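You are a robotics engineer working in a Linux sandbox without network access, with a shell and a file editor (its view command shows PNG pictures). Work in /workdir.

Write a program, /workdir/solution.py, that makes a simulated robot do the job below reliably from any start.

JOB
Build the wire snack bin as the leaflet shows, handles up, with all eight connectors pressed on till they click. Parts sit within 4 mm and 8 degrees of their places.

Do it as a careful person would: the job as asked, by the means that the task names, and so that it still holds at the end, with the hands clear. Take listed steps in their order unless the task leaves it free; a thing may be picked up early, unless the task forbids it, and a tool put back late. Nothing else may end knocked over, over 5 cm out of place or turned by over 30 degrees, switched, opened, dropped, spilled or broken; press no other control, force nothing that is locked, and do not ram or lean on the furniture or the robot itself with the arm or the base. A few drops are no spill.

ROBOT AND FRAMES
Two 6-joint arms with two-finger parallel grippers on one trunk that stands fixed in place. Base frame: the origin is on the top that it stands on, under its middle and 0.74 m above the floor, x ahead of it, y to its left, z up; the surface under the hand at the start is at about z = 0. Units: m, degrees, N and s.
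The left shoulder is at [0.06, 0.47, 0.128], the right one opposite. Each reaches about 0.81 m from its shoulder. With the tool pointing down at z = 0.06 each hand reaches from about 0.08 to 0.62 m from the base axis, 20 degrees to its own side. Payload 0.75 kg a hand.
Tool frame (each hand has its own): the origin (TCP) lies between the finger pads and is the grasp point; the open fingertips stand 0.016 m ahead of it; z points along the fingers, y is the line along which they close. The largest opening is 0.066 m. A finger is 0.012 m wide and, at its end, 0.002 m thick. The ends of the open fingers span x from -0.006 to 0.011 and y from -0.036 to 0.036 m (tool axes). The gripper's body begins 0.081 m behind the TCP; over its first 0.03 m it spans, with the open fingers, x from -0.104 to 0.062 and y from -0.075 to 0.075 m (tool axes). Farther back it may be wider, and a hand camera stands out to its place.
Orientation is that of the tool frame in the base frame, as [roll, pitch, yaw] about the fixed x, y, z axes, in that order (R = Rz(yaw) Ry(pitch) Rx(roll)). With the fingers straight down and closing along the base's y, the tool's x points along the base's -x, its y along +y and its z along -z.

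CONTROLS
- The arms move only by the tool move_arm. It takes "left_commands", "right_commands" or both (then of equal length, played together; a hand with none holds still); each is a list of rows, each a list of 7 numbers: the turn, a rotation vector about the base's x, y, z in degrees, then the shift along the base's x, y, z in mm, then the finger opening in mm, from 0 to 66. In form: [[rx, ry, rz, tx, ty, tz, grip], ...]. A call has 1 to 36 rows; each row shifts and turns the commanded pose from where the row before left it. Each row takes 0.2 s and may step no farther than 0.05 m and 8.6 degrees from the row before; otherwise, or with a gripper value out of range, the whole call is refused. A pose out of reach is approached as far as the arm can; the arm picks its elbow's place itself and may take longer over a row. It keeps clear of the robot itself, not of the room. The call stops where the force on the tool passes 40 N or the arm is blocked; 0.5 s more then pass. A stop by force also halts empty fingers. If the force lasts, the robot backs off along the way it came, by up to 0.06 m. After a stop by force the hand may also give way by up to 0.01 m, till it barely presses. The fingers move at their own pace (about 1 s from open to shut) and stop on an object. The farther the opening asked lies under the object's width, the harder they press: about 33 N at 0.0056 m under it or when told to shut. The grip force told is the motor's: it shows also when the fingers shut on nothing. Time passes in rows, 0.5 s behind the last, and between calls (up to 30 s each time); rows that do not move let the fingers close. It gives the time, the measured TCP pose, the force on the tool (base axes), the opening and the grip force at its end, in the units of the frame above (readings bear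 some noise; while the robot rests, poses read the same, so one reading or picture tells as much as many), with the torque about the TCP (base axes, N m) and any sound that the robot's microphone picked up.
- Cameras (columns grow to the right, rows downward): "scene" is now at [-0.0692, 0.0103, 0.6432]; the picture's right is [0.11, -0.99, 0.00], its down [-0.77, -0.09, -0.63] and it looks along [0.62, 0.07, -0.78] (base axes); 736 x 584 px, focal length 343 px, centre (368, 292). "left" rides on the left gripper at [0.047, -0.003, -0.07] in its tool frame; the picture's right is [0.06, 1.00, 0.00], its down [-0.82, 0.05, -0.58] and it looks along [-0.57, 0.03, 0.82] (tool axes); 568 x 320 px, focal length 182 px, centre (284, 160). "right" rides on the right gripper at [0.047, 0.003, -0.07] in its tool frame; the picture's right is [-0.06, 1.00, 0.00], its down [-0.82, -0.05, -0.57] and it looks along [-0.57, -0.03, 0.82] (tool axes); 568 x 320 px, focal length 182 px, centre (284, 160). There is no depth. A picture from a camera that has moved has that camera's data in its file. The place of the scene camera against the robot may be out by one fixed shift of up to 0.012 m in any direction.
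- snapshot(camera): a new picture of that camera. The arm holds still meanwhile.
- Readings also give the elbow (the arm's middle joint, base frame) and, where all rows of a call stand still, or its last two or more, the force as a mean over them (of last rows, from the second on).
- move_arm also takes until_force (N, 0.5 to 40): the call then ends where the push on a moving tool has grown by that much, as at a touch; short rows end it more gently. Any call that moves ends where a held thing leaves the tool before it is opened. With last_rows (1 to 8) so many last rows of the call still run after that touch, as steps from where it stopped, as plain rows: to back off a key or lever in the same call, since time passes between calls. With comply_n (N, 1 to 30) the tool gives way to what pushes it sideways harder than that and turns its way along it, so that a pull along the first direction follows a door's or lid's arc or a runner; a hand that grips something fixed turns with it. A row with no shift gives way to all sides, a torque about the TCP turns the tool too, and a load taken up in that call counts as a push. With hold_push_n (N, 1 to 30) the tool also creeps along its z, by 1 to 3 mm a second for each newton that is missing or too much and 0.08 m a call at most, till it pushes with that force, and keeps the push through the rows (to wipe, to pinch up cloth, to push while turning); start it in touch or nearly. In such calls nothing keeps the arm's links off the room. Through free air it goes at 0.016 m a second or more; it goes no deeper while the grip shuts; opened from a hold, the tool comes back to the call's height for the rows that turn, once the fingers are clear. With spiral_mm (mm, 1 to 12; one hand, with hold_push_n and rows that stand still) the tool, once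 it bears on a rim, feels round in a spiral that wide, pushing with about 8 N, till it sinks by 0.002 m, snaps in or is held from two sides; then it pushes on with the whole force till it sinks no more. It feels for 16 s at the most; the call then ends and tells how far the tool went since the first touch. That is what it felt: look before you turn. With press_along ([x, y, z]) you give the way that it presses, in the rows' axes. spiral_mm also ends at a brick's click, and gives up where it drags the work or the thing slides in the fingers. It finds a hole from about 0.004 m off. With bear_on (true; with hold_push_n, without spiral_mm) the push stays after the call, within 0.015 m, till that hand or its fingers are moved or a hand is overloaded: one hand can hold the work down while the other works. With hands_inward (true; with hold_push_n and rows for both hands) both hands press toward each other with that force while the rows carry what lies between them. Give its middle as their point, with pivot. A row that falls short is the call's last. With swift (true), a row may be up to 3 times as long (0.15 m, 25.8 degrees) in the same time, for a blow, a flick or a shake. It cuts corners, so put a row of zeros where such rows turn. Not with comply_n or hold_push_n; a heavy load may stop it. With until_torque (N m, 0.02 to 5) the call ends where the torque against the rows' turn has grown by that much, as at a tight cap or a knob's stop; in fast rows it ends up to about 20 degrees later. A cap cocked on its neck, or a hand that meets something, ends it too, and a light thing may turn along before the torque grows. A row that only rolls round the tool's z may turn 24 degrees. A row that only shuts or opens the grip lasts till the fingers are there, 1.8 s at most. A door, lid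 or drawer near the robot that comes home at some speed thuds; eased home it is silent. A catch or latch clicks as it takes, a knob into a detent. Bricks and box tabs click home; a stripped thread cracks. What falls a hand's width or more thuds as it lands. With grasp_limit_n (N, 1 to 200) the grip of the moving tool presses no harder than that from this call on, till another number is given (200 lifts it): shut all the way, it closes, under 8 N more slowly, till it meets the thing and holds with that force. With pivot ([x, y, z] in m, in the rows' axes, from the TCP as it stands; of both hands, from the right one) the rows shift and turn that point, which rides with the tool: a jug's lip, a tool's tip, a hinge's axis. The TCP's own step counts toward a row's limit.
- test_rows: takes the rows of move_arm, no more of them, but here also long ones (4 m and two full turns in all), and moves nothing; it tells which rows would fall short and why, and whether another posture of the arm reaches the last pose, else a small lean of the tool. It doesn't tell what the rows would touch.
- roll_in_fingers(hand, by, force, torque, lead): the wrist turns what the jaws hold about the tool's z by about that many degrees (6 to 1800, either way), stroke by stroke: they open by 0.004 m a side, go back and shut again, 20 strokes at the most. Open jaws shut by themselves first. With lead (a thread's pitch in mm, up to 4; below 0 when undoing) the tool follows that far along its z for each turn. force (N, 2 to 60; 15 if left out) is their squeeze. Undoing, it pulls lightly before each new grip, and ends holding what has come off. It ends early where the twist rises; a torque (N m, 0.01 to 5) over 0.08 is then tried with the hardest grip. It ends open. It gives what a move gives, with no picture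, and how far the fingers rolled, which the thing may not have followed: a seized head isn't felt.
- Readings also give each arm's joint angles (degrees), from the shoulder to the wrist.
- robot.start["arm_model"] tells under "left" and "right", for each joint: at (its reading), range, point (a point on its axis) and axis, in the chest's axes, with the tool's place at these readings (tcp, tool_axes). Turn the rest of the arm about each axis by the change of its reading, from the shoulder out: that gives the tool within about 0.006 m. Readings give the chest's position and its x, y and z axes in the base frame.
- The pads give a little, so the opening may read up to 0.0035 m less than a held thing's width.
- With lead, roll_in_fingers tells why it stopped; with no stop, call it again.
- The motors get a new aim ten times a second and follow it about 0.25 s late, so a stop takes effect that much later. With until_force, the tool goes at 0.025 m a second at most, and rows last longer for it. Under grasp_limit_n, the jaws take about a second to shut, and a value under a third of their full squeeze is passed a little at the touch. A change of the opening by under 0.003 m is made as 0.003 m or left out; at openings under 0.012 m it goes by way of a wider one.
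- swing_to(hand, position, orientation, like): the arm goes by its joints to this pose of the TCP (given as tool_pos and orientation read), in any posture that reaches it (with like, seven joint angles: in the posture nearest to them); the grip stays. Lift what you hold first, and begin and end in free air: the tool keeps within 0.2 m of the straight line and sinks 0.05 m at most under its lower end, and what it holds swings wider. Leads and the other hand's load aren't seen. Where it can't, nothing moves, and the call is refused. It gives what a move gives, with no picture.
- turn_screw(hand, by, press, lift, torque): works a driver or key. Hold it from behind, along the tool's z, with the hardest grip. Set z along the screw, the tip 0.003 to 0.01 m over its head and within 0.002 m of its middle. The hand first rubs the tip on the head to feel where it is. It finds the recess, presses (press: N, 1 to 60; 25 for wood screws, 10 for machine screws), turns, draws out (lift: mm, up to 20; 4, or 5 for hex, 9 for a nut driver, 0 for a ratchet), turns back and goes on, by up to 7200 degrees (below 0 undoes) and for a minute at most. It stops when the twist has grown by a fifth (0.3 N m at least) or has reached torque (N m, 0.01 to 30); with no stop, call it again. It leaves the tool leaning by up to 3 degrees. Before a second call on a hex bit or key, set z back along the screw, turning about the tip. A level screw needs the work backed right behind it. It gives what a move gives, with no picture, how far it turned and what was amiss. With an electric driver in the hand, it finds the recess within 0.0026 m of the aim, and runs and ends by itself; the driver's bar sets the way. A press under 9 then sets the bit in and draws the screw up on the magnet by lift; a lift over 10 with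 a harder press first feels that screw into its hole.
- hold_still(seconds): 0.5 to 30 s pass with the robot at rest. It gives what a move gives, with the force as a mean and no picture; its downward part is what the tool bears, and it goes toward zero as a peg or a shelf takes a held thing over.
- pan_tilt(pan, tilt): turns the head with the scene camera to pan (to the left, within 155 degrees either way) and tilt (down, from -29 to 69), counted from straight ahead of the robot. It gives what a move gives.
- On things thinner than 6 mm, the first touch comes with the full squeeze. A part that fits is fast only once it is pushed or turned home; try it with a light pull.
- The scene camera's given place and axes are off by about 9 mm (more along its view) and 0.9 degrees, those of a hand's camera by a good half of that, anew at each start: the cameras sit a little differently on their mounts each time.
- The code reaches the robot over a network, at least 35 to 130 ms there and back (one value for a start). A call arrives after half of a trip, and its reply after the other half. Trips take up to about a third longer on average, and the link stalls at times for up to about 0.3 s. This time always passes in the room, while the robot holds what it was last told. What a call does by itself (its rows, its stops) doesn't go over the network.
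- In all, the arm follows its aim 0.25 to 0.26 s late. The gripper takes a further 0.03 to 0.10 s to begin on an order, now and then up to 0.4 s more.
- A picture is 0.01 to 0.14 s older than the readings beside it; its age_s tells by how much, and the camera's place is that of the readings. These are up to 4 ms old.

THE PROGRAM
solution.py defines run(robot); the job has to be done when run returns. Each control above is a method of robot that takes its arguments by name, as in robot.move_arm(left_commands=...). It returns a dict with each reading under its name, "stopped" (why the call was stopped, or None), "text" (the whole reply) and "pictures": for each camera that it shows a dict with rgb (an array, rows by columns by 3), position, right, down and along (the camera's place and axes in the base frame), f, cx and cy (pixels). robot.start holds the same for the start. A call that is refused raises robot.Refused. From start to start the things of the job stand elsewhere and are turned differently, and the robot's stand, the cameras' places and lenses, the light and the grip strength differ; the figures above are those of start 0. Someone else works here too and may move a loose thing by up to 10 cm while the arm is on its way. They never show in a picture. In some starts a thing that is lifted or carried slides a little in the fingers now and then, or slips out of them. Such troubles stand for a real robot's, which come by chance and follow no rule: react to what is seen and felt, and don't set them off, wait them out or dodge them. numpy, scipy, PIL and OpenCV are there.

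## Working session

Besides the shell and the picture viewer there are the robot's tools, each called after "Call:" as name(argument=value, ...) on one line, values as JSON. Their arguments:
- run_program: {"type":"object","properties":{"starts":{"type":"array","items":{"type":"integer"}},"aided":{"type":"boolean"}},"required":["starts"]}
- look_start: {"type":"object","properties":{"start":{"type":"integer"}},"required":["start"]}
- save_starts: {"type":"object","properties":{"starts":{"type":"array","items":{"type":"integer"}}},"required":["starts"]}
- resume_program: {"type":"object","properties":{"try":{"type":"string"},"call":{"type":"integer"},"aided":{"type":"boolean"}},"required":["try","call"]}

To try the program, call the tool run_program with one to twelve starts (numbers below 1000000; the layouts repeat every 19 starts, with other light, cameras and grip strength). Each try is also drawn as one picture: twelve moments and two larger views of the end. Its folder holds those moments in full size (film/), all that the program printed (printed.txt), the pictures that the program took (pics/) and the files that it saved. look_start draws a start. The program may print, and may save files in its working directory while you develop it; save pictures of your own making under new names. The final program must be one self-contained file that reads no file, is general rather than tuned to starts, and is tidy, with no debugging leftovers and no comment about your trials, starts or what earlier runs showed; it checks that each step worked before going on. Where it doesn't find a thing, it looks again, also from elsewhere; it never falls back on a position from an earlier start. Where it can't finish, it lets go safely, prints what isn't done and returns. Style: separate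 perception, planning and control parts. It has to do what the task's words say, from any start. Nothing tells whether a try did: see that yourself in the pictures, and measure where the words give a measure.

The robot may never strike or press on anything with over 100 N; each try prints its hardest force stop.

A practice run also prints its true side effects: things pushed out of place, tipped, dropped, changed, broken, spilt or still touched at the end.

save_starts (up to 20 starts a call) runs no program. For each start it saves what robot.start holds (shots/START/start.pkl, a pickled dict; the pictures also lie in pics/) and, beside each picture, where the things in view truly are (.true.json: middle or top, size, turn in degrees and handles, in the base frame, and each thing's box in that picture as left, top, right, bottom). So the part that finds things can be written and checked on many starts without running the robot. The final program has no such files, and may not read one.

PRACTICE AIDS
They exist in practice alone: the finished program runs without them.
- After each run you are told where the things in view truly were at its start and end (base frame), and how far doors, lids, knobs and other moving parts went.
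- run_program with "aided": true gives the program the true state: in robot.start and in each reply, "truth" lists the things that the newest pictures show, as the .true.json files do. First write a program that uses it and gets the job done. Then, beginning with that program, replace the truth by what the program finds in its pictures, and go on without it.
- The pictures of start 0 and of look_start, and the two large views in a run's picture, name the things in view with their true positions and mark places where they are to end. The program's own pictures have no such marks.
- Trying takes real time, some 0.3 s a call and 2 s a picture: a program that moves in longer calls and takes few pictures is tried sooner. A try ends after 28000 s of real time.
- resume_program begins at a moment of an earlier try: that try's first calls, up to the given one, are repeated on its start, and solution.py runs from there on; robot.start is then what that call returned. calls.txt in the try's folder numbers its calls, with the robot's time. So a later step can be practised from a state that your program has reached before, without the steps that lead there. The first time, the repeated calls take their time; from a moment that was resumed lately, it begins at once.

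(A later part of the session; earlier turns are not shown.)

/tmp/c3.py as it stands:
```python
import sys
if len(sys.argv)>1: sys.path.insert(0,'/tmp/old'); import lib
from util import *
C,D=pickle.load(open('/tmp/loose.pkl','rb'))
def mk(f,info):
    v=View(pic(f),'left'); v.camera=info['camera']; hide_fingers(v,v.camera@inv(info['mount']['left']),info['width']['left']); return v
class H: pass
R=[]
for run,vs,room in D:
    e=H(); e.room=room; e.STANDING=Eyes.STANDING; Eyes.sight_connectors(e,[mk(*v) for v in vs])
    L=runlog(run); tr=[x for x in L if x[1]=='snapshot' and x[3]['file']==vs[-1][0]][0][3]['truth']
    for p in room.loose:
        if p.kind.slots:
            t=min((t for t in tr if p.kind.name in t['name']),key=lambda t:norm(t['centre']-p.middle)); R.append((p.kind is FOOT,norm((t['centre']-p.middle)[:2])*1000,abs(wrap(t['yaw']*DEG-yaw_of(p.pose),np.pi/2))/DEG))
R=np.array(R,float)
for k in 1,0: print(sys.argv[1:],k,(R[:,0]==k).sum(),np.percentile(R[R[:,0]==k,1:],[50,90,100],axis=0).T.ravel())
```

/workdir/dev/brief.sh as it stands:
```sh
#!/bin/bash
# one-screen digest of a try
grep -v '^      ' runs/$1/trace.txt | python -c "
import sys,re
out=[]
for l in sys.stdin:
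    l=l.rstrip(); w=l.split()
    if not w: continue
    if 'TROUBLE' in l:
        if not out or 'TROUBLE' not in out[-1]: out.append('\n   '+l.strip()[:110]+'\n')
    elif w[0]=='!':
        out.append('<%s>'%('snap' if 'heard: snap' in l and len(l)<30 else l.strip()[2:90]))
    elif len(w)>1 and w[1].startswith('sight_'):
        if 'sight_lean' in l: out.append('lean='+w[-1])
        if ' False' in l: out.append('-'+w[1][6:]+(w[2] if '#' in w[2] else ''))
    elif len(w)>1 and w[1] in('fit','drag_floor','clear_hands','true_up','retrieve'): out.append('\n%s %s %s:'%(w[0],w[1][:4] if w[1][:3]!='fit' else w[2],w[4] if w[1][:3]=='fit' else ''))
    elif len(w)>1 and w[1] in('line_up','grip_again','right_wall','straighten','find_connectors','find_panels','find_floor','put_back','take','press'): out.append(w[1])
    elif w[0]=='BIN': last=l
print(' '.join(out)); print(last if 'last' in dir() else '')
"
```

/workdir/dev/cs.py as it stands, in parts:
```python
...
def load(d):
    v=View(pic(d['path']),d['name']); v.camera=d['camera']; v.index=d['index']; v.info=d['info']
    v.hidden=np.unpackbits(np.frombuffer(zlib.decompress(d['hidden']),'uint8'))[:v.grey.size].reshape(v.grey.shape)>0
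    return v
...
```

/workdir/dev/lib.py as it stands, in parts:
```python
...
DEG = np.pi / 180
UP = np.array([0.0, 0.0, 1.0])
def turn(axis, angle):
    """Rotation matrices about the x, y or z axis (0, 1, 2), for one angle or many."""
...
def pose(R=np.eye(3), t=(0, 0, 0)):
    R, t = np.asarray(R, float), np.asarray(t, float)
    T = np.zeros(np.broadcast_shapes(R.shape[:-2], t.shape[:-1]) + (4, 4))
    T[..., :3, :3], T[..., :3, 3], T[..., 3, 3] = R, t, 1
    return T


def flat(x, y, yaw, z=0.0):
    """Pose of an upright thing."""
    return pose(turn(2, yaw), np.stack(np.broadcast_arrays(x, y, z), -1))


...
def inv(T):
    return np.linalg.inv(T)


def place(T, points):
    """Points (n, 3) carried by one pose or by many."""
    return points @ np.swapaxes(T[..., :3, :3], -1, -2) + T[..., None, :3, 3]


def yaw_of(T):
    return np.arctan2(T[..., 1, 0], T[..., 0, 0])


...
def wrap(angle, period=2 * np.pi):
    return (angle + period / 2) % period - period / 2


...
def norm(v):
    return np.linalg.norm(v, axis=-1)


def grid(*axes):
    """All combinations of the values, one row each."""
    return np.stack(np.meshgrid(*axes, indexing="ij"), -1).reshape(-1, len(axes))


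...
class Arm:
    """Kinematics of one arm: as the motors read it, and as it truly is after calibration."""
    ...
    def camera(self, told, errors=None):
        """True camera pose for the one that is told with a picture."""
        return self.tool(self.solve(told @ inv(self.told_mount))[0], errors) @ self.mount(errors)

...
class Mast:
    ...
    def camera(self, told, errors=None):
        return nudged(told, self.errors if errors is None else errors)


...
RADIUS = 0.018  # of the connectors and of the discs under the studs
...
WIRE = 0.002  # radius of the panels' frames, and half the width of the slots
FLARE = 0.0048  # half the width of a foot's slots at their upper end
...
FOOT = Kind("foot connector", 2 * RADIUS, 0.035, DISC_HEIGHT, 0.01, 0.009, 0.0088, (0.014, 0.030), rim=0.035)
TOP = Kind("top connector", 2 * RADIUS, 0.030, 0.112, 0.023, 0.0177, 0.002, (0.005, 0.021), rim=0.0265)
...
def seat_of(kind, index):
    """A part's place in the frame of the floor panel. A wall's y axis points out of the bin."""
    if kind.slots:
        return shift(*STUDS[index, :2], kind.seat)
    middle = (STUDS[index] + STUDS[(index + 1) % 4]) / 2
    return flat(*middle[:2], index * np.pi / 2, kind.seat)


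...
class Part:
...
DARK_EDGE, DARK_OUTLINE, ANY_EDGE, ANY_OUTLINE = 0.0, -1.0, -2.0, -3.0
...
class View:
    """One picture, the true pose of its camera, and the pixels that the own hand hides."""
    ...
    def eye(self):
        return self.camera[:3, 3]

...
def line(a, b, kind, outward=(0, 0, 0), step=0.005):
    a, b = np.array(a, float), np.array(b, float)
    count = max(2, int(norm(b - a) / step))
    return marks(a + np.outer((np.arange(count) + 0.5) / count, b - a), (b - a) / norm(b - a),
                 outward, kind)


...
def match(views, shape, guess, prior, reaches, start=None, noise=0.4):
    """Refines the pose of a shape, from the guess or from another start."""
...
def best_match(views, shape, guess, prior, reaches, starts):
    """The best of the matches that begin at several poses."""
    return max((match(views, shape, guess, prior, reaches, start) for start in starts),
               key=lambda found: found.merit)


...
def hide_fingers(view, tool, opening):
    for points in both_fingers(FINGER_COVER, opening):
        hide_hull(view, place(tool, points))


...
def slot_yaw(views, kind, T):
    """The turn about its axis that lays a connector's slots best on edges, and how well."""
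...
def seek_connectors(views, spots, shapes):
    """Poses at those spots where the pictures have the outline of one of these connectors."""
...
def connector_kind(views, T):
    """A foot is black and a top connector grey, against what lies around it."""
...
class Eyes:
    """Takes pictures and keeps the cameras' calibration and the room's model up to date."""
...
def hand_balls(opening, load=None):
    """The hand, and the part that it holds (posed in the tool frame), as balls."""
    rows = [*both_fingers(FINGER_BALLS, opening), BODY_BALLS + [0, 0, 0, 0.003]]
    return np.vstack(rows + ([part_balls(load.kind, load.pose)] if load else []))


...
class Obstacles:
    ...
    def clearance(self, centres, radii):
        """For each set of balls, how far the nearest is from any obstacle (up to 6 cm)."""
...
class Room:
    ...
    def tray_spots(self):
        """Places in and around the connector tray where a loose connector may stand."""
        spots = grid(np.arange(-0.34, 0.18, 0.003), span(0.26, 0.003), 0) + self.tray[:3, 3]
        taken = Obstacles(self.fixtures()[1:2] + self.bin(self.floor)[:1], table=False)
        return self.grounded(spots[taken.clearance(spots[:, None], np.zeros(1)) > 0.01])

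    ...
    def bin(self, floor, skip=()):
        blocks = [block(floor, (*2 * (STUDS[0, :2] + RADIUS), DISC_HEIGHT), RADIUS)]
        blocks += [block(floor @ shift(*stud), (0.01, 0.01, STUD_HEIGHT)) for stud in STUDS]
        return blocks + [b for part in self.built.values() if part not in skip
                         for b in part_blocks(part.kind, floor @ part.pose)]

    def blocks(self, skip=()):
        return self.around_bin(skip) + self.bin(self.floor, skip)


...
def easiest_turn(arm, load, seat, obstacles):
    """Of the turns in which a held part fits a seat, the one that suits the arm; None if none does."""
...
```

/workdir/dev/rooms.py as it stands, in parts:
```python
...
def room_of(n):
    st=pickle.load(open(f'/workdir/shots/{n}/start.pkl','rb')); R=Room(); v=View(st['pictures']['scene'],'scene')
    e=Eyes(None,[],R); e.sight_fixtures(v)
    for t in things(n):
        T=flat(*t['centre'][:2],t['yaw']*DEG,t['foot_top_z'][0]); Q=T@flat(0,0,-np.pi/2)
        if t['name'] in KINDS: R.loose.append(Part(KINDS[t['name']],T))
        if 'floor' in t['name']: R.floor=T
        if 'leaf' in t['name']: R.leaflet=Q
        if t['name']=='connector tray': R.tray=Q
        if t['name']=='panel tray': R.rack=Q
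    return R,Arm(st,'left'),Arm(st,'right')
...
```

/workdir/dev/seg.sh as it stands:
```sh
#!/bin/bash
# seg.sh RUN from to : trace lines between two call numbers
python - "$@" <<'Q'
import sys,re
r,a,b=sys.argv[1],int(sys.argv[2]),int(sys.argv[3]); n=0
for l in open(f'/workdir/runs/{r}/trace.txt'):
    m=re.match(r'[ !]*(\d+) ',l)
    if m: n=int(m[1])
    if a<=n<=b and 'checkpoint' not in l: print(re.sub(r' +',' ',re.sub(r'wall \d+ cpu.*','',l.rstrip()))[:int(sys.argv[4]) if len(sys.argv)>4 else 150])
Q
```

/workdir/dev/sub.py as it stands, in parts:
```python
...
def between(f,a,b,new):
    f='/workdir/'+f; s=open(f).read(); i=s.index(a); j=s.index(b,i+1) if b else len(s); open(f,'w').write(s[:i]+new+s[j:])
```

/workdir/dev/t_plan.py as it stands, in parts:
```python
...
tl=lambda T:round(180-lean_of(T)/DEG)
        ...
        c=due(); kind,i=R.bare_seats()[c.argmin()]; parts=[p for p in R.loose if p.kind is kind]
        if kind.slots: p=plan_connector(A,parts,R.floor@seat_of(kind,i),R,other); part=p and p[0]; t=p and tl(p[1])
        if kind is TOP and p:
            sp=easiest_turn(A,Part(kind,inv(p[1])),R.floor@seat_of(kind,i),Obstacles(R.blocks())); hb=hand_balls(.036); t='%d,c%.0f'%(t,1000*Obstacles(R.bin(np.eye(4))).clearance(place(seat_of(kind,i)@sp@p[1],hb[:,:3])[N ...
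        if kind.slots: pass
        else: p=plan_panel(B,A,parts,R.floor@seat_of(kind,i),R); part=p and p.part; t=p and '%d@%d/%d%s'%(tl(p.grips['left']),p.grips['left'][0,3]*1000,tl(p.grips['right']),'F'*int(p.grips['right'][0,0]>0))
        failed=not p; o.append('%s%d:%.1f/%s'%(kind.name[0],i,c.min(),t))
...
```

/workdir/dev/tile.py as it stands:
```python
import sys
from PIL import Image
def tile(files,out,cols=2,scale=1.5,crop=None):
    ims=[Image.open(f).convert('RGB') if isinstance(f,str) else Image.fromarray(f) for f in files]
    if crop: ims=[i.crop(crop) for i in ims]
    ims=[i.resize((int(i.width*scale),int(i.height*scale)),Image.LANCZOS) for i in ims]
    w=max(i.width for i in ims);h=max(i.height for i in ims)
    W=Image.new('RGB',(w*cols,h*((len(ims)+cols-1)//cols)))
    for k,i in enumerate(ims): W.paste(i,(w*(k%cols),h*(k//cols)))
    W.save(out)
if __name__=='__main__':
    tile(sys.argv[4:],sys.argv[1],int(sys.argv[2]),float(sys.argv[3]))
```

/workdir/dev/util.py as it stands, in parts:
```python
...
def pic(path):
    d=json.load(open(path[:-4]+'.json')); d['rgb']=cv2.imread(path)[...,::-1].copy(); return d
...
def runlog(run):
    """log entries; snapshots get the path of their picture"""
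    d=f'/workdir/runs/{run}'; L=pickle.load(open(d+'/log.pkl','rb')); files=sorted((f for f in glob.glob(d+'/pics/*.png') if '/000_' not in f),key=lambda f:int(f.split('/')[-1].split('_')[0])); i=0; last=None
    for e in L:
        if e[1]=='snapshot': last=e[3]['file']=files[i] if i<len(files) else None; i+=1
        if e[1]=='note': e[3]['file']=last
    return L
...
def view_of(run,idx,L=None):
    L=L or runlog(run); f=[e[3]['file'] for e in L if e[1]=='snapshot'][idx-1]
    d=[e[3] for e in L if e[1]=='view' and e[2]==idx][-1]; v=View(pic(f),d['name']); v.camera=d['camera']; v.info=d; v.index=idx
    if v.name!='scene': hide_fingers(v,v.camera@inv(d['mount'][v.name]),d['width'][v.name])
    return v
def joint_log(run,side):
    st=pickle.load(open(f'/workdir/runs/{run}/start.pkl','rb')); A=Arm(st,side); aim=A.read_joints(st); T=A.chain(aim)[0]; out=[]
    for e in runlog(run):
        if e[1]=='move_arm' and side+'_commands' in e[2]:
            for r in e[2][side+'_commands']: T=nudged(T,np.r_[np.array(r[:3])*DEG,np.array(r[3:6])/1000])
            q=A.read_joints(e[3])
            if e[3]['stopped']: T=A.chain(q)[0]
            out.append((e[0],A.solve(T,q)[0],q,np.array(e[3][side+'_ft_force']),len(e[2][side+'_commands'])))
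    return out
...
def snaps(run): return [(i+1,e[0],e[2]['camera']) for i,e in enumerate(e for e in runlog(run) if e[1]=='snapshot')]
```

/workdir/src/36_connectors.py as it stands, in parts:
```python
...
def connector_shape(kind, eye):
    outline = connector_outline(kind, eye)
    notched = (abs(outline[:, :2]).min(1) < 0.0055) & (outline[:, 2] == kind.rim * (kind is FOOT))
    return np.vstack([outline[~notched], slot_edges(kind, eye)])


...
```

```bash
cd /workdir; python - <<'E'
s=open('dev/t_plan.py').read()
s=s.replace("t=p and tl(p[1])\n","t=p and tl(p[1])\n        if kind is TOP and p:\n            sp=easiest_turn(A,Part(kind,inv(p[1])),R.floor@seat_of(kind,i),Obstacles(R.blocks())); hb=hand_balls(.036); t='%d,c%.0f'%(t,1000*Obstacles(R.bin(np.eye(4))).clearance(place(seat_of(kind,i)@sp@p[1],hb[:,:3])[None],hb[:,3])[0])\n        if kind.slots: pass\n")
open('dev/t_plan.py','w').write(s)
E
(timeout 560 dev/py dev/t_plan.py 3.6 0 1 2 3 4 5 6 7 8 9 > /tmp/p1.txt 2>&1 &  timeout 560 dev/py dev/t_plan.py 3.6 10 11 12 13 14 15 16 17 18 > /tmp/p2.txt 2>&1; wait); cat /tmp/p1.txt /tmp/p2.txt | sed -E 's/ [fls][0-3]:[^ ]+//g'
```

```text
0 0 DRAG(foot t20 [ -7 -90 117]) nodrag t0:0.4/12,c6 t2:0.4/12,c6 t3:0.4/20,c5 t1:0.4/20,c3 hold0:20/20 hold2:20/20  16s
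1 1 DRAG(foot t20 [-38 -99  54]) nodrag t0:0.4/20,c5 t1:0.4/12,c6 t3:0.4/12,c6 t2:0.4/20,c3 hold0:20/20 hold2:20/20  15s
2 2 DRAG(foot t28 [ 97 -90  72]) nodrag t1:0.4/12,c6 t2:0.4/20,c5 t3:0.4/12,c6 t0:0.4/20,c3 hold0:20/20 hold2:20/20  15s
3 3 DRAG(foot t20 [-90 -81  72]) nodrag t1:0.4/12,c5 t2:0.4/12,c6 t3:0.4/12,c6 t0:0.5/20,c3 hold0:20/20 hold2:20/20  13s
4 4 DRAG(foot t20 [ 15 -90  27]) nodrag DRAG(shor t34 [-75  36  18]) t3:0.4/20,c5 t2:0.8/28,c2 t0:1.0/28,c2 DRAG(top  t20 [ 75 -36 -27]) t1:0.4/20,c3 hold0:None/20 hold2:20/28  12s
5 5 DRAG(foot t20 [-22 -81  36]) nodrag t0:0.4/12,c5 t1:0.4/20,c5 t2:0.4/12,c6 t3:0.4/20,c3 hold0:20/20 hold2:20/20  15s
6 6 DRAG(foot t20 [  -8 -135   63]) nodrag t0:0.4/20,c5 t1:0.4/12,c6 t2:0.4/20,c3 t3:0.4/12,c6 hold0:20/20 hold2:20/20  14s
7 7 DRAG(foot t20 [ 38 -72  54]) nodrag t0:0.4/12,c6 t1:0.4/12,c6 t2:0.4/12,c6 t3:0.4/20,c3 hold0:20/20 hold2:20/20  15s
8 8 DRAG(foot t20 [ 30 -45  81]) nodrag t0:0.4/12,c6 t2:0.4/12,c5 t3:0.4/12,c6 t1:3.0/28,c2 hold0:20/None hold2:20/20  15s
9 9 DRAG(foot t20 [-60 -81  18]) nodrag t0:0.4/20,c3 t1:0.4/12,c6 t2:0.4/20,c5 t3:0.4/12,c6 hold0:20/20 hold2:20/20  12s
10 10 DRAG(foot t20 [  -8 -126   72]) nodrag DRAG(shor t34 [-52  36 -18]) t1:0.4/12,c6 t0:0.5/20,c3 DRAG(shor t26 [-38  -9  45]) t2:0.4/20,c3 DRAG(top  t28 [ 90 -36 -27]) t3:0.4/20,c3 hold0:20/28 hold2:None/20  15s
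11 11 DRAG(foot t20 [ -7 -63  36]) nodrag t0:0.4/12,c6 t1:0.4/20,c5 t2:0.4/12,c6 t3:0.4/20,c3 hold0:20/20 hold2:20/20  15s
12 12 DRAG(foot t20 [  15 -126   63]) nodrag t1:0.4/12,c6 t2:0.4/20,c5 t3:0.4/12,c5 t0:0.7/20,c3 hold0:20/20 hold2:20/20  15s
13 13 DRAG(foot t20 [-22 -81  99]) nodrag t0:0.4/12,c6 t1:0.4/20,c3 t2:0.4/12,c6 t3:0.4/20,c5 hold0:20/20 hold2:20/20  15s
14 14 DRAG(foot t20 [ 15 -90  27]) nodrag t0:0.4/20,c5 t1:0.4/12,c5 t3:0.4/12,c6 t2:0.4/20,c3 hold0:20/20 hold2:20/20  14s
15 15 DRAG(foot t20 [ 53 -54  81]) nodrag t0:0.4/12,c6 t2:0.4/12,c5 t3:0.4/12,c6 DRAG(shor t26 [ 75  27 -63]) t1:0.4/20,c3 hold0:None/20 hold2:20/28  15s
16 16 DRAG(foot t20 [-22 -45  81]) nodrag t0:0.4/12,c6 t1:0.4/20,c3 t2:0.4/12,c5 t3:0.4/12,c6 hold0:20/20 hold2:20/20  14s
17 17 DRAG(foot t20 [ 15 -63  90]) nodrag t0:0.4/12,c6 t1:0.4/12,c6 t3:0.4/12,c6 t2:0.4/20,c3 hold0:20/20 hold2:20/20  14s
18 18 DRAG(foot t20 [ -7 -90  27]) nodrag t0:0.4/12,c5 t1:0.4/12,c6 t2:0.4/12,c6 t3:0.9/20,c3 hold0:20/20 hold2:20/20  17s
```

```bash
cd /workdir; cat > /tmp/c4.py <<'E'
import sys
from util import *
import lib
C,D=pickle.load(open('/tmp/loose.pkl','rb'))
def mk(f,info):
    v=View(pic(f),'left'); v.camera=info['camera']; hide_fingers(v,v.camera@inv(info['mount']['left']),info['width']['left']); return v
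def variant(edge,flare):
    def slot_edges(kind, eye):
        model = [np.zeros((0, 10))]
        for angle, way in product(np.arange(4) * np.pi / 2, (-1, 1)):
            out, round_it, _ = turn(2, angle + way * WIRE / RADIUS).T
            sight = eye - RADIUS * out - np.mean(kind.slots) * UP
            if sight @ out > max(0.25 * norm(sight[:2]), 0.12 * norm(sight)):
                a, b = (RADIUS * out + z * UP for z in np.add(kind.slots, [0.002, -0.002]))
                model.append(line(a, b, edge if kind is FOOT else ANY_EDGE, way * round_it, 0.0015))
            if flare and kind is FOOT and eye[2] - kind.rim > 0.3 * norm(eye):
                a, b = np.array([[0.008, way * flare, kind.rim], [0.0165, way * flare, kind.rim]]) @ turn(2, angle).T
                model.append(line(a, b, DARK_EDGE, way * turn(2, angle)[:, 1], 0.002))
        return np.vstack(model)
    return slot_edges
rows=[]
for run,vs,room in D:
    V=[mk(*v) for v in vs]; L=runlog(run); tr=[t for t in [x for x in L if x[1]=='snapshot' and x[3]['file']==vs[-1][0]][0][3]['truth'] if 'connector' in t['name'] and 'tray' not in t['name']]
    for g in seek_connectors(V,room.tray_spots(),[Part(FOOT,np.eye(4)),Part(TOP,np.eye(4))]):
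        if connector_kind(V,g) is not FOOT: continue
        t=min(tr,key=lambda t:norm(t['centre'][:2]-g[:2,3])); d=norm(t['centre'][:2]-g[:2,3])*1000
        f=best_match(V,partial(connector_outline,FOOT),g,Eyes.STANDING,(5,3,2),[g]); o=[]
        for a in (DARK_EDGE,0),(ANY_EDGE,.0048),(DARK_EDGE,.0048):
            lib.slot_edges=variant(*a); yaw,c=slot_yaw(V,FOOT,f.pose); sp=flat(0,0,yaw); m=match(V,partial(connector_shape,FOOT),g@sp,Eyes.STANDING,(2,2),f.pose@sp)
            o+=[c,m.share,abs(wrap(t['yaw']*DEG-yaw_of(m.pose),np.pi/2))/DEG]
        rows.append((run[-2:],d<20 and 'foot' in t['name'],f.share,*o))
for r in rows:
    if (r[1] and (min(r[3::3])<.16 or min(r[4::3])<.56)) or (not r[1] and r[2]>.375): print(r[0],r[1],np.array(r[2:]))
R=np.array([r[2:] for r in rows if r[1]]); print(len(R)); print(np.percentile(R,[0,5,50,100],axis=0))
E
dev/py /tmp/c4.py
```

```text
51 False [0.81 0.45 0.75 1.77 0.37 0.76 1.22 0.36 0.66 1.43]
57 True [ 0.77  0.52  0.79  0.26  0.08  0.54 36.92  0.13  0.6   0.4 ]
57 True [0.66 0.36 0.6  0.5  0.21 0.57 0.36 0.24 0.51 0.35]
57 True [0.66 0.45 0.71 1.74 0.21 0.6  0.3  0.24 0.55 1.64]
66 True [0.66 0.66 0.69 2.2  0.23 0.55 1.27 0.3  0.54 2.09]
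72 True [0.63 0.46 0.66 0.92 0.21 0.52 1.93 0.24 0.55 0.71]
72 True [0.58 0.43 0.52 6.1  0.17 0.45 1.96 0.26 0.42 5.18]
72 True [0.74 0.43 0.72 2.09 0.23 0.61 0.37 0.21 0.55 0.83]
77 True [0.68 0.54 0.56 2.59 0.19 0.48 0.64 0.39 0.49 0.06]
80 True [ 0.77  0.52  0.86  2.78  0.1   0.56 14.47  0.1   0.67  0.45]
80 False [ 0.59  0.21  0.49 25.23  0.13  0.54  1.25  0.13  0.39 14.53]
79
[[ 0.55  0.36  0.52  0.    0.08  0.45  0.04  0.1   0.42  0.01]
 [ 0.66  0.43  0.64  0.09  0.18  0.55  0.08  0.24  0.55  0.13]
 [ 0.82  0.59  0.79  1.06  0.37  0.73  0.53  0.41  0.7   0.71]
 [ 0.93  0.78  0.96  6.1   0.64  0.88 36.92  0.69  0.89  5.18]]
```

```bash
cd /workdir; cat > /tmp/c5.py <<'E'
from sub import *
between('src/36_connectors.py','def slot_edges(','def connector_shape(','''def slot_edges(kind, eye):
    """Line model of the mouths of the slots that face the eye and, from near by, of their flares."""
    model, near_by = [np.zeros((0, 10))], norm(eye) < 0.17
    edge = DARK_EDGE if kind is FOOT and not near_by else ANY_EDGE
    for angle, way in product(np.arange(4) * np.pi / 2, (-1, 1)):
        out, round_it, _ = turn(2, angle + way * WIRE / RADIUS).T
        sight = eye - RADIUS * out - np.mean(kind.slots) * UP
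        if sight @ out > max(0.25 * norm(sight[:2]), 0.12 * norm(sight)):
            a, b = (RADIUS * out + z * UP for z in np.add(kind.slots, [0.002, -0.002]))
            model.append(line(a, b, edge, way * round_it, 0.0015))
        if kind is FOOT and near_by and eye[2] - kind.rim > 0.3 * norm(eye):
            a, b = grid([0.008, 0.0165], way * FLARE, kind.rim) @ turn(2, angle).T
            model.append(line(a, b, DARK_EDGE, way * turn(2, angle)[:, 1], 0.002))
    return np.vstack(model)


''')
E
dev/py /tmp/c5.py; dev/build.sh lib; dev/py /tmp/c3.py & dev/py dev/t_yaw.py | tail -3; wait; dev/py dev/t_stray.py 2>&1 | awk '{print $4}' | sort | uniq -c & dev/py dev/t_held2.py | tail -3; wait
```

```text
[] 1 80 [ 5.61  8.85 15.51  1.09  2.35  6.1 ]
[] 0 83 [ 5.29  8.36 14.96  0.61  1.4   1.9 ]
016 57 118 top  err nan was -0 azimuth 45 None
1 163 [0.38 0.88 1.02 1.61]
0 138 [0.45 1.03 1.26 2.54]
foot 114 1.0 [0.77 0.64 0.44 0.52]
foot steep 4 1.0 [0.94 0.25 0.42 0.96]
top 96 1.0 [0.84 0.82 0.75 1.  ]
     23 ok
```

```bash
cd /workdir; dev/seg.sh 020_start81 0 22 220; echo; dev/brief.sh 020_start83; echo; dev/brief.sh 020_start84
```

```text
0 build 
0 raise_hands 
2 clear_hands 
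2 survey 
2 look_over_table 
 3 sight_floor scene#1 True
 3 sight_fixtures scene#1 None
3 calibrate right 
 5 sight_fingers right#2 None
 5 sight_floor right#2 True [0.39 5.45 5.87] cost 2 n 1
 7 sight_fingers right#3 None
 7 sight_floor right#3 True [-0.06 -1.95 2.93] cost 5 n 1
 9 sight_fingers right#4 None
 9 sight_floor right#4 True [-0.15 -1.04 -0.38] cost 9 n 1
 11 sight_fingers right#5 None
 11 sight_floor right#5 True [ 0.02 0.16 -0.15] cost 10 n 1
 TROUBLE in calibrate the right arm was stopped on its way
 TROUBLE in survey the right arm was stopped on its way
12 clear_hands 
13 survey 
13 look_over_table 
 14 sight_floor scene#6 True [ 0. -0.03 0.02] cost 10 n 1
 14 sight_fixtures scene#6 None
14 calibrate right 
 16 sight_fingers right#7 None
 16 sight_floor right#7 True [0.01 0.08 0.17] cost 11 n 1
 18 sight_fingers right#8 None
 18 sight_floor right#8 True [-0.03 -0.3 -0.02] cost 13 n 1
 20 sight_fingers right#9 None
 20 sight_floor right#9 True [0.06 0.49 0.5 ] cost 16 n 1
 22 sight_fingers right#10 None
 22 sight_floor right#10 True [-0. 0.08 -0.22] cost 17 n 1


2 clea : find_panels find_connectors 
41 foot 1: take line_up press <snap> 
66 drag : take 
82 drag : 
82 foot 0: take line_up press <snap> 
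111 foot 2: take line_up press <snap> 
135 foot 3: take line_up press <snap> 
160 long 0: take take line_up straighten 
203 long 2: take take line_up -floorleft#50 straighten 
247 short 1: take <257 stopped in row 4 (right hand): the held thing left the tool; the commanded pose is n> 
   TROUBLE in lift the short panel slipped out
 
257 clea : find_floor find_panels find_connectors 
281 short 1: take take line_up -floorleft#74 straighten 
327 short 3: 
   TROUBLE in fetch_panel no short panel is to be seen
 
328 clea : find_floor find_panels find_connectors 
343 short 3: take take line_up -floorleft#90 straighten 
391 top 0: take line_up -floorleft#94 press <snap> 
428 top 1: take line_up -floorright#96 -floorleft#98 press <snap> 
460 top 2: take line_up -floorleft#102 press <snap> 
497 top 3: take line_up -floorright#104 -floorleft#106 press <snap> 
530 true : lean=0.6 lean=-1.2 
537 clea :
   BIN [ 0.1 -2.6  1.8] f[-110 -75 24 y0 t0] f[-110 75 24 y1 t0] f[110 -75 24 y0 t0] f[110 75 24 y0 t0] l[-1 -75 89 y0 t1] l[-1 75 89 y-1 t0] s[-111 0 78 y-1 t0] s[110 0 78 y-1 t0] t[-111 -75 127 y-2 t0] t[-111 75 127 y1 t0] t[109 -74 127 y0 t1] t[109 75 127 y0 t0]


2 clea : find_panels find_connectors 
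42 foot 1: take line_up press <snap> 
68 drag : take 
84 drag : 
84 foot 0: take line_up press <snap> 
109 foot 2: take line_up press <snap> 
133 foot 3: take line_up -floorleft#35 press <snap> 
157 long 0: take take line_up straighten 
206 long 2: take take line_up -floorleft#50 straighten 
250 short 1: take take line_up straighten 
299 short 3: take take line_up straighten 
345 top 0: take line_up -floorleft#75 press <snap> 
381 top 1: take line_up press press <snap> 
420 top 2: take line_up press <snap> 
451 top 3: 
   TROUBLE in fetch_connector no grip suits the top connector
 
451 clea : find_floor find_connectors 
462 drag : take 
478 top 3: take line_up press <snap> 
513 true : lean=2.3 right_wall grip_again take lean=-0.5 lean=-1.1 
540 clea :
   BIN [ 0.   5.9 -1.4] f[-110 -75 24 y1 t0] f[-110 75 24 y2 t0] f[110 -75 24 y-1 t0] f[110 75 24 y0 t0] l[-0 75 89 y0 t0] l[0 -74 89 y0 t0] s[-110 1 78 y0 t0] s[110 1 78 y0 t0] t[-110 -74 127 y-1 t0] t[-110 75 127 y0 t0] t[110 -74 127 y1 t0] t[110 75 127 y-1 t0]
```

```bash
cd /workdir; cat > /tmp/c6.py <<'E'
from util import *
L=runlog('020_start81')
for e in L:
    if e[1]=='move_arm' and e[0] in (10,12,13):
        print(e[0],len(e[2]['right_commands']),e[3]['stopped'],e[3]['right_joint angles'],e[3]['right_ft_force']); print(e[3]['text'][:200].replace('\n',' | ')) if e[0]==12 else 0
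for r in joint_log('020_start81','right')[3:8]: print(r[0],r[1]/DEG,r[2]/DEG)
st=pickle.load(open('runs/020_start81/start.pkl','rb')); print(Arm(st,'right').limits.T/DEG)
for run in '020_start83','020_start87':
    last=None
    for e in runlog(run):
        if e[1]=='snapshot' or e[1]=='move_arm':
            for t in e[3].get('truth',[]):
                if t['name']=='panel tray':
                    c=np.r_[np.array(t['centre'])*1000,t['yaw']]
                    if last is None or abs(c-last).max()>1: print(run,e[0],c)
                    last=c
E
dev/py /tmp/c6.py; dev/seg.sh 020_start83 247 345 170 | grep -v '^ [0-9]* \[' | head -70
```

```text
10 8 None [64.9, 41.3, 0.0, 38.4, -12.2, 73.0, 95.8] [-3.4, -6.7, -1.7]
12 34 None [41.7, 49.9, 0.0, 20.7, 15.1, 85.3, -96.4] [-4.7, -3.4, -2.0]
time: 35.4 | left_tool_pos: [0.3781, 0.471, 0.3079] | left_orientation: [-179.5, 4.0, -179.8] | left_ft_force: [0.0, -0.4, 0.4] | left_torque: [0.04, 0.01, 0.02] | left_width: 0.066 | left_grip_force: 0.0 | left_jo
13 23 None [0.9, -9.2, 0.0, 83.5, -1.3, 101.1, -0.2] [3.4, 0.2, 2.0]
8 [ 68.7   27.16  72.94 -26.72  46.75 111.86] [ 68.7   26.24  73.42 -27.39  47.03 111.91]
10 [ 64.51  42.18  37.19 -11.38  73.62  95.33] [ 64.85  41.22  38.38 -12.22  73.02  95.8 ]
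12 [ 41.9   43.59  34.27  15.18  75.69 -98.54] [ 41.69  49.88  20.72  15.12  85.34 -96.38]
13 [  1.93 -11.04  86.08  -2.82  99.79   1.14] [  0.87  -9.24  83.49  -1.3  101.1   -0.19]
15 [ 59.27  38.46  53.13 -12.28  61.1   24.57] [ 58.61  39.76  53.92 -10.49  60.83  22.8 ]
[[-175. -104.    2. -175. -105. -175.]
 [ 175.   70.  178.  175.  126.  175.]]
020_start83 1 [ 513. -131.   11.   95.]
020_start83 292 [ 499. -197.   11.   95.]
020_start87 1 [ 488. -200.   11.  103.]
020_start87 393 [ 485. -218.   11.  104.]
247 fit short panel 1 
247 fit_panel short panel 1 
247 fetch_panel short panel 
 251 sight_panel True [-0.91 -0.07 -0.38 0.01 -0.31 -0.01]
251 take right 
256 lift right 
 ! 257 stopped in row 4 (right hand): the held thing left the tool; the commanded pose is now the measured one
 TROUBLE in lift the short panel slipped out
 TROUBLE in fetch_panel the short panel slipped out
 TROUBLE in fit_panel the short panel slipped out
 TROUBLE in fit the short panel slipped out
 BIN [ 0.2 -2.5 2. ] f[-109 75 24 y2 t0] f[-111 -75 24 y0 t0] f[109 -75 24 y1 t1] f[111 75 24 y0 t0] l[0 -77 89 y0 t1] l[1 74 89 y-1 t0]
257 clear_hands 
257 let_go right 
260 survey 
260 look_over_table 
 261 sight_floor scene#56 True [-0.04 0.05 -0.04] cost 60 n 8
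 261 sight_fixtures scene#56 None
261 find_floor left right 
 263 sight_floor left#57 True [-0.02 0.03 0.04] cost 61 n 8
264 find_panels 
 268 sight_panels None
 270 sight_panels None
 272 sight_panels None
 274 sight_panels None
275 find_connectors 
 281 sight_connectors None
281 next_seat 
281 fit short panel 1 
281 fit_panel short panel 1 
281 fetch_panel short panel 
 285 sight_panel True [-0.29 -0. -0.15 -0.19 -0.42 0.05]
285 take right 
290 lift right 
291 hand_over right 
 294 sight_held_panel True [ 0.11 -9.45 0.18 -18.32 1. -2.9 ]
295 take left 
300 let_go right 
303 bring_in 1 
303 line_up 1 
 308 sight_floor scene#70 True [-0.01 -0.02 -0.04] cost 60 n 8
 308 sight_floor right#69 True [0.03 0.17 0.55] cost 79 n 8
 308 sight_floor left#71 True [ 0. -0.07 -0.08] cost 82 n 8
 308 sight_held_panel True [ 0.31 0.34 -0.24 1.38 -0.76 -1.62]
308 lower left 
311 sink left 
321 let_go left 
323 find_in_seat short panel 1 
 326 sight_floor scene#73 True [ 0.1 -0.17 -0.59] cost 83 n 9
 326 sight_floor right#72 True [0.02 0.33 0.34] cost 87 n 9
 326 sight_floor left#74 False [0. 0. 0.] cost 87 n 9
 326 sight_wall True [ 0.05 0.63 0.71 -0.07 -0.42 0.59]
326 straighten 1 
 BIN [ 0.1 -3.3 1.8] f[-110 -75 24 y0 t0] f[-110 75 24 y2 t0] f[110 -75 24 y1 t1] f[110 75 24 y0 t0] l[1 -77 89 y0 t1] l[1 74 89 y0 t0] s[-109 -1 78 y0 t0]
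326 next_seat 
327 fit short panel 3 
327 fit_panel short panel 3 
327 fetch_panel short panel 
 TROUBLE in fetch_panel no short panel is to be seen
 TROUBLE in fit_panel no short panel is to be seen
 TROUBLE in fit no short panel is to be seen
 BIN [ 0.1 -3.3 1.8] f[-110 -75 24 y0 t0] f[-110 75 24 y2 t0] f[110 -75 24 y1 t1] f[110 75 24 y0 t0] l[1 -77 89 y0 t1] l[1 74 89 y0 t0] s[-109 -1 78 y0 t0]
328 clear_hands 
328 survey 
328 look_over_table 
 329 sight_floor scene#75 True [-0.01 -0.13 -0.08] cost 89 n 9
 329 sight_fixtures scene#75 None
329 find_floor left right 
 331 sight_floor left#76 True [-0.01 -0.11 0.07] cost 92 n 9
332 find_panels 
```

```bash
cd /workdir; cat > /tmp/c7.py <<'E'
from util import *
for run,rs in ('020_start83',[(256,259),(289,294)]),('020_start87',[(388,395)]):
    for e in runlog(run):
        if e[1] in('snapshot','move_arm') and any(a<=e[0]<=b for a,b in rs):
            print(run[-2:],e[0],e[1][:4],len(e[2].get('right_commands',[])),np.array(e[3].get('right_tool_pos',[0]))*1000,e[3].get('right_ft_force'),e[3].get('right_width'),*['%s %s y%d t%d z%s;'%(t['name'][:7],(np.array(t['centre'])*1000).round(),t['yaw'],t['tilt'],t['foot_top_z']) for t in e[3].get('truth',[]) if t['name'] in('panel tray','short wire panel')])
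E
dev/py /tmp/c7.py; dev/brief.sh 020_start87 | sed -n '8,24p' | cut -c1-170; ls runs/020_start83; grep -i -E "side|moved|someone" runs/020_start83/*.txt | head
```

```text
83 256 move 1 [ 459.2 -161.1  106.4] [-4.1, -2.3, 2.4] 0.003 short w [ 515. -152.   62.] y-175 t3 z[0.004, 0.119]; short w [507. -57.  62.] y-175 t2 z[0.004, 0.119]; panel t [ 513. -131.   11.] y95 t0 z[0.0, 0.022];
83 257 move 4 [ 459.7 -161.7  144.2] [0.4, 0.4, -1.5] 0.0 short w [ 501. -152.   67.] y-176 t6 z[0.004, 0.13]; short w [507. -57.  62.] y-175 t2 z[0.004, 0.119]; panel t [ 513. -131.   11.] y95 t0 z[0.0, 0.022];
83 258 move 1 [ 459.6 -161.7  144.3] [-0.6, 0.1, 0.0] 0.03 short w [ 501. -152.   67.] y-176 t7 z[0.004, 0.13]; short w [507. -57.  62.] y-175 t2 z[0.004, 0.119]; panel t [ 513. -131.   11.] y95 t0 z[0.0, 0.022];
83 259 move 8 [ 413.6 -161.2  194. ] [0.1, 0.4, -2.2] 0.03 short w [ 501. -152.   67.] y-176 t7 z[0.004, 0.13]; short w [507. -57.  62.] y-175 t2 z[0.004, 0.119]; panel t [ 513. -131.   11.] y95 t0 z[0.0, 0.022];
83 289 move 1 [450.9 -63.4 109. ] [-0.5, -0.2, 1.2] 0.03 short w [ 501. -152.   67.] y-176 t7 z[0.004, 0.13]; short w [507. -57.  62.] y-175 t2 z[0.004, 0.119]; panel t [ 513. -131.   11.] y95 t0 z[0.0, 0.022];
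83 290 move 1 [451.  -63.5 108.7] [-1.9, -0.7, 4.2] 0.003 short w [ 501. -152.   67.] y-176 t7 z[0.004, 0.13]; short w [507. -56.  61.] y-175 t4 z[0.004, 0.119]; panel t [ 513. -131.   11.] y95 t0 z[0.0, 0.022];
83 291 move 4 [450.7 -63.4 143.1] [0.0, -0.1, -3.1] 0.0029 short w [ 501. -152.   67.] y-176 t7 z[0.004, 0.13]; short w [506. -56.  96.] y-176 t3 z[0.037, 0.154]; panel t [ 513. -131.   11.] y95 t0 z[0.0, 0.022];
83 292 move 36 [ 341.2 -169.3  303.3] [-2.2, -2.2, -2.4] 0.0029 short w [ 488. -227.   67.] y-175 t7 z[0.004, 0.13]; short w [ 329. -144.  230.] y-27 t39 z[0.144, 0.316]; panel t [ 499. -197.   11.] y95 t0 z[0.0, 0.022];
83 293 move 11 [375.2 -75.5 286.8] [-3.2, -2.8, -3.0] 0.0029 short w [ 488. -227.   67.] y-175 t7 z[0.004, 0.13]; short w [359. -24. 226.] y-74 t9 z[0.158, 0.294]; panel t [ 499. -197.   11.] y95 t0 z[0.0, 0.022];
83 294 snap 0 [0] None None short w [ 488. -227.   67.] y-175 t7 z[0.004, 0.13]; short w [359. -24. 226.] y-74 t9 z[0.158, 0.294]; panel t [ 499. -197.   11.] y95 t0 z[0.0, 0.022];
87 388 move 3 [ 411.4 -131.8  114. ] [-2.1, -3.1, -0.2] 0.03 short w [ 469. -225.   67.] y-167 t7 z[0.004, 0.131]; short w [ 471. -128.   62.] y-167 t2 z[0.004, 0.119]; panel t [ 488. -200.   11.] y103 t0 z[0.0, 0.022];
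87 389 move 1 [ 412.9 -130.   115.4] [-3.6, -3.2, -0.2] 0.03 short w [ 469. -225.   67.] y-167 t7 z[0.004, 0.131]; short w [ 471. -128.   62.] y-167 t2 z[0.004, 0.119]; panel t [ 488. -200.   11.] y103 t0 z[0.0, 0.022];
87 390 move 1 [ 413.9 -129.9  113.6] [-1.8, -1.1, 0.3] 0.03 short w [ 469. -225.   67.] y-167 t7 z[0.004, 0.131]; short w [ 471. -128.   62.] y-167 t2 z[0.004, 0.119]; panel t [ 488. -200.   11.] y103 t0 z[0.0, 0.022];
87 391 move 1 [ 414.7 -129.4  114.1] [-1.1, -0.6, 1.9] 0.0027 short w [ 469. -225.   67.] y-167 t7 z[0.004, 0.131]; short w [ 471. -128.   62.] y-167 t3 z[0.004, 0.119]; panel t [ 488. -200.   11.] y103 t0 z[0.0, 0.022];
87 392 move 5 [ 416.3 -133.   155.3] [0.5, -0.4, -3.0] 0.0027 short w [ 469. -225.   67.] y-167 t7 z[0.004, 0.131]; short w [ 472. -130.  103.] y-167 t2 z[0.045, 0.161]; panel t [ 488. -201.   11.] y103 t0 z[0.0, 0.022];
87 393 move 36 [ 333.2 -199.9  294.2] [-2.8, -2.8, -3.1] 0.0027 short w [ 467. -247.   67.] y-166 t5 z[0.004, 0.131]; short w [ 321. -181.  226.] y-14 t45 z[0.137, 0.315]; panel t [ 485. -218.   11.] y104 t0 z[0.0, 0.022];
87 394 move 14 [383.4 -79.2 258.7] [-2.4, -3.6, -2.3] 0.0027 short w [ 467. -247.   67.] y-166 t5 z[0.004, 0.131]; short w [374. -35. 208.] y-78 t12 z[0.137, 0.28]; panel t [ 485. -218.   11.] y104 t0 z[0.0, 0.022];
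87 395 snap 0 [0] None None short w [ 467. -247.   67.] y-166 t5 z[0.004, 0.131]; short w [374. -35. 209.] y-78 t12 z[0.137, 0.28]; panel t [ 485. -218.   11.] y104 t0 z[0.0, 0.022];
   TROUBLE in fetch_connector no foot connector can be gripped
 
80 clea : find_floor find_panels find_connectors 
96 foot 0: 
   TROUBLE in fetch_connector no foot connector can be gripped
 
105 clea : find_floor find_panels find_connectors 
123 foot 0: take line_up press <snap> 
157 drag : take 
173 drag : 
173 foot 1: take line_up press <snap> 
202 foot 2: take line_up press <snap> 
227 foot 3: take line_up press <snap> 
252 long 0: take take line_up -floorleft#87 straighten 
300 long 2: take take line_up straighten 
348 short 1: take <358 stopped in row 5 (right hand): the held thing left the tool; the commanded pose is n> 
   TROUBLE in lift the short panel slipped out
calls.txt
ck_111.pkl
ck_135.pkl
ck_160.pkl
ck_202.pkl
ck_246.pkl
ck_281.pkl
ck_326.pkl
ck_343.pkl
ck_390.pkl
ck_41.pkl
ck_427.pkl
ck_459.pkl
ck_496.pkl
ck_66.pkl
film
film.png
log.pkl
pics
printed.txt
solution.py
start.pkl
trace.txt
```

```bash
cd /workdir; cat dev/t_rack.py; cat > /tmp/c8.py <<'E'
from util import *
ims=[]
for run,a,b in ('020_start83',264,274),('020_start87',364,376):
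    S=[s for s in snaps(run) if a<=s[1]<=b and s[2]=='right']; print(S)
    for s in S[:3]: ims.append(cv2.resize(view_of(run,s[0]).rgb.astype('uint8'),None,fx=1,fy=1))
tile(ims,'/tmp/o.png',3,1)
E
dev/py /tmp/c8.py; dev/seg.sh 020_start83 332 356 170 | grep -v '^ [0-9]* \[' 
```

```text
import sys; sys.path.insert(0,'/workdir/dev')
from util import *
import lib
from itertools import combinations
m0=lib.match_panel; rec=[]
def mp(views,kind,*a,**k):
    r=m0(views,kind,*a,**k); rec.append((r,kind)); return r
lib.match_panel=mp
for run,n in ('009_start8',8),('009_start1',1):
    L=runlog(run); N=len([e for e in L if e[1]=='snapshot']); V=[view_of(run,i,L) for i in range(N-4,N+1)]
    b=pickle.load(open(sorted(glob.glob(f'/workdir/runs/{run}/ck_*.pkl'),key=lambda f:int(f.split('_')[-1][:-4]))[-1],'rb'))
    rack=b.room.rack
    for c in (0,),(1,),(2,),(0,1),(2,3),(0,1,2),(2,3,4):
        t0=time.time(); rec.clear(); P=seek_panels([V[i] for i in c],rack)
        sh=lambda p:[r.share for r,k in rec if r.pose is p.pose][0]
        false=max(r.share for r,k in rec if not any(k is p.kind and norm(gap(r.pose,p.pose)[3:])<.004 for p in P))
        print(c,' | '.join('%s %.2f %s'%(p.kind.name[0],sh(p),np.round(g6(np.eye(4),inv(rack)@p.pose)[[0,3,4,5]])) for p in sorted(P,key=lambda p:p.pose[1,3])),'false %.2f  %.1fs'%(false,time.time()-t0))
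[(58, 266, 'right'), (59, 268, 'right'), (60, 270, 'right'), (61, 272, 'right'), (62, 274, 'right')]
[(101, 367, 'right'), (102, 369, 'right'), (103, 371, 'right'), (104, 373, 'right'), (105, 375, 'right')]
332 find_panels 
 336 sight_panels None
337 find_connectors 
 343 sight_connectors None
343 next_seat 
343 fit short panel 3 
343 fit_panel short panel 3 
343 fetch_panel short panel 
 347 sight_panel True [-0.12 0.03 1.69 -0.42 -2.07 0.56]
347 take right 
352 lift right 
353 hand_over right 
 356 sight_held_panel True [ -0.06 5.4 0.38 30.36 0.09 -12.14]
```

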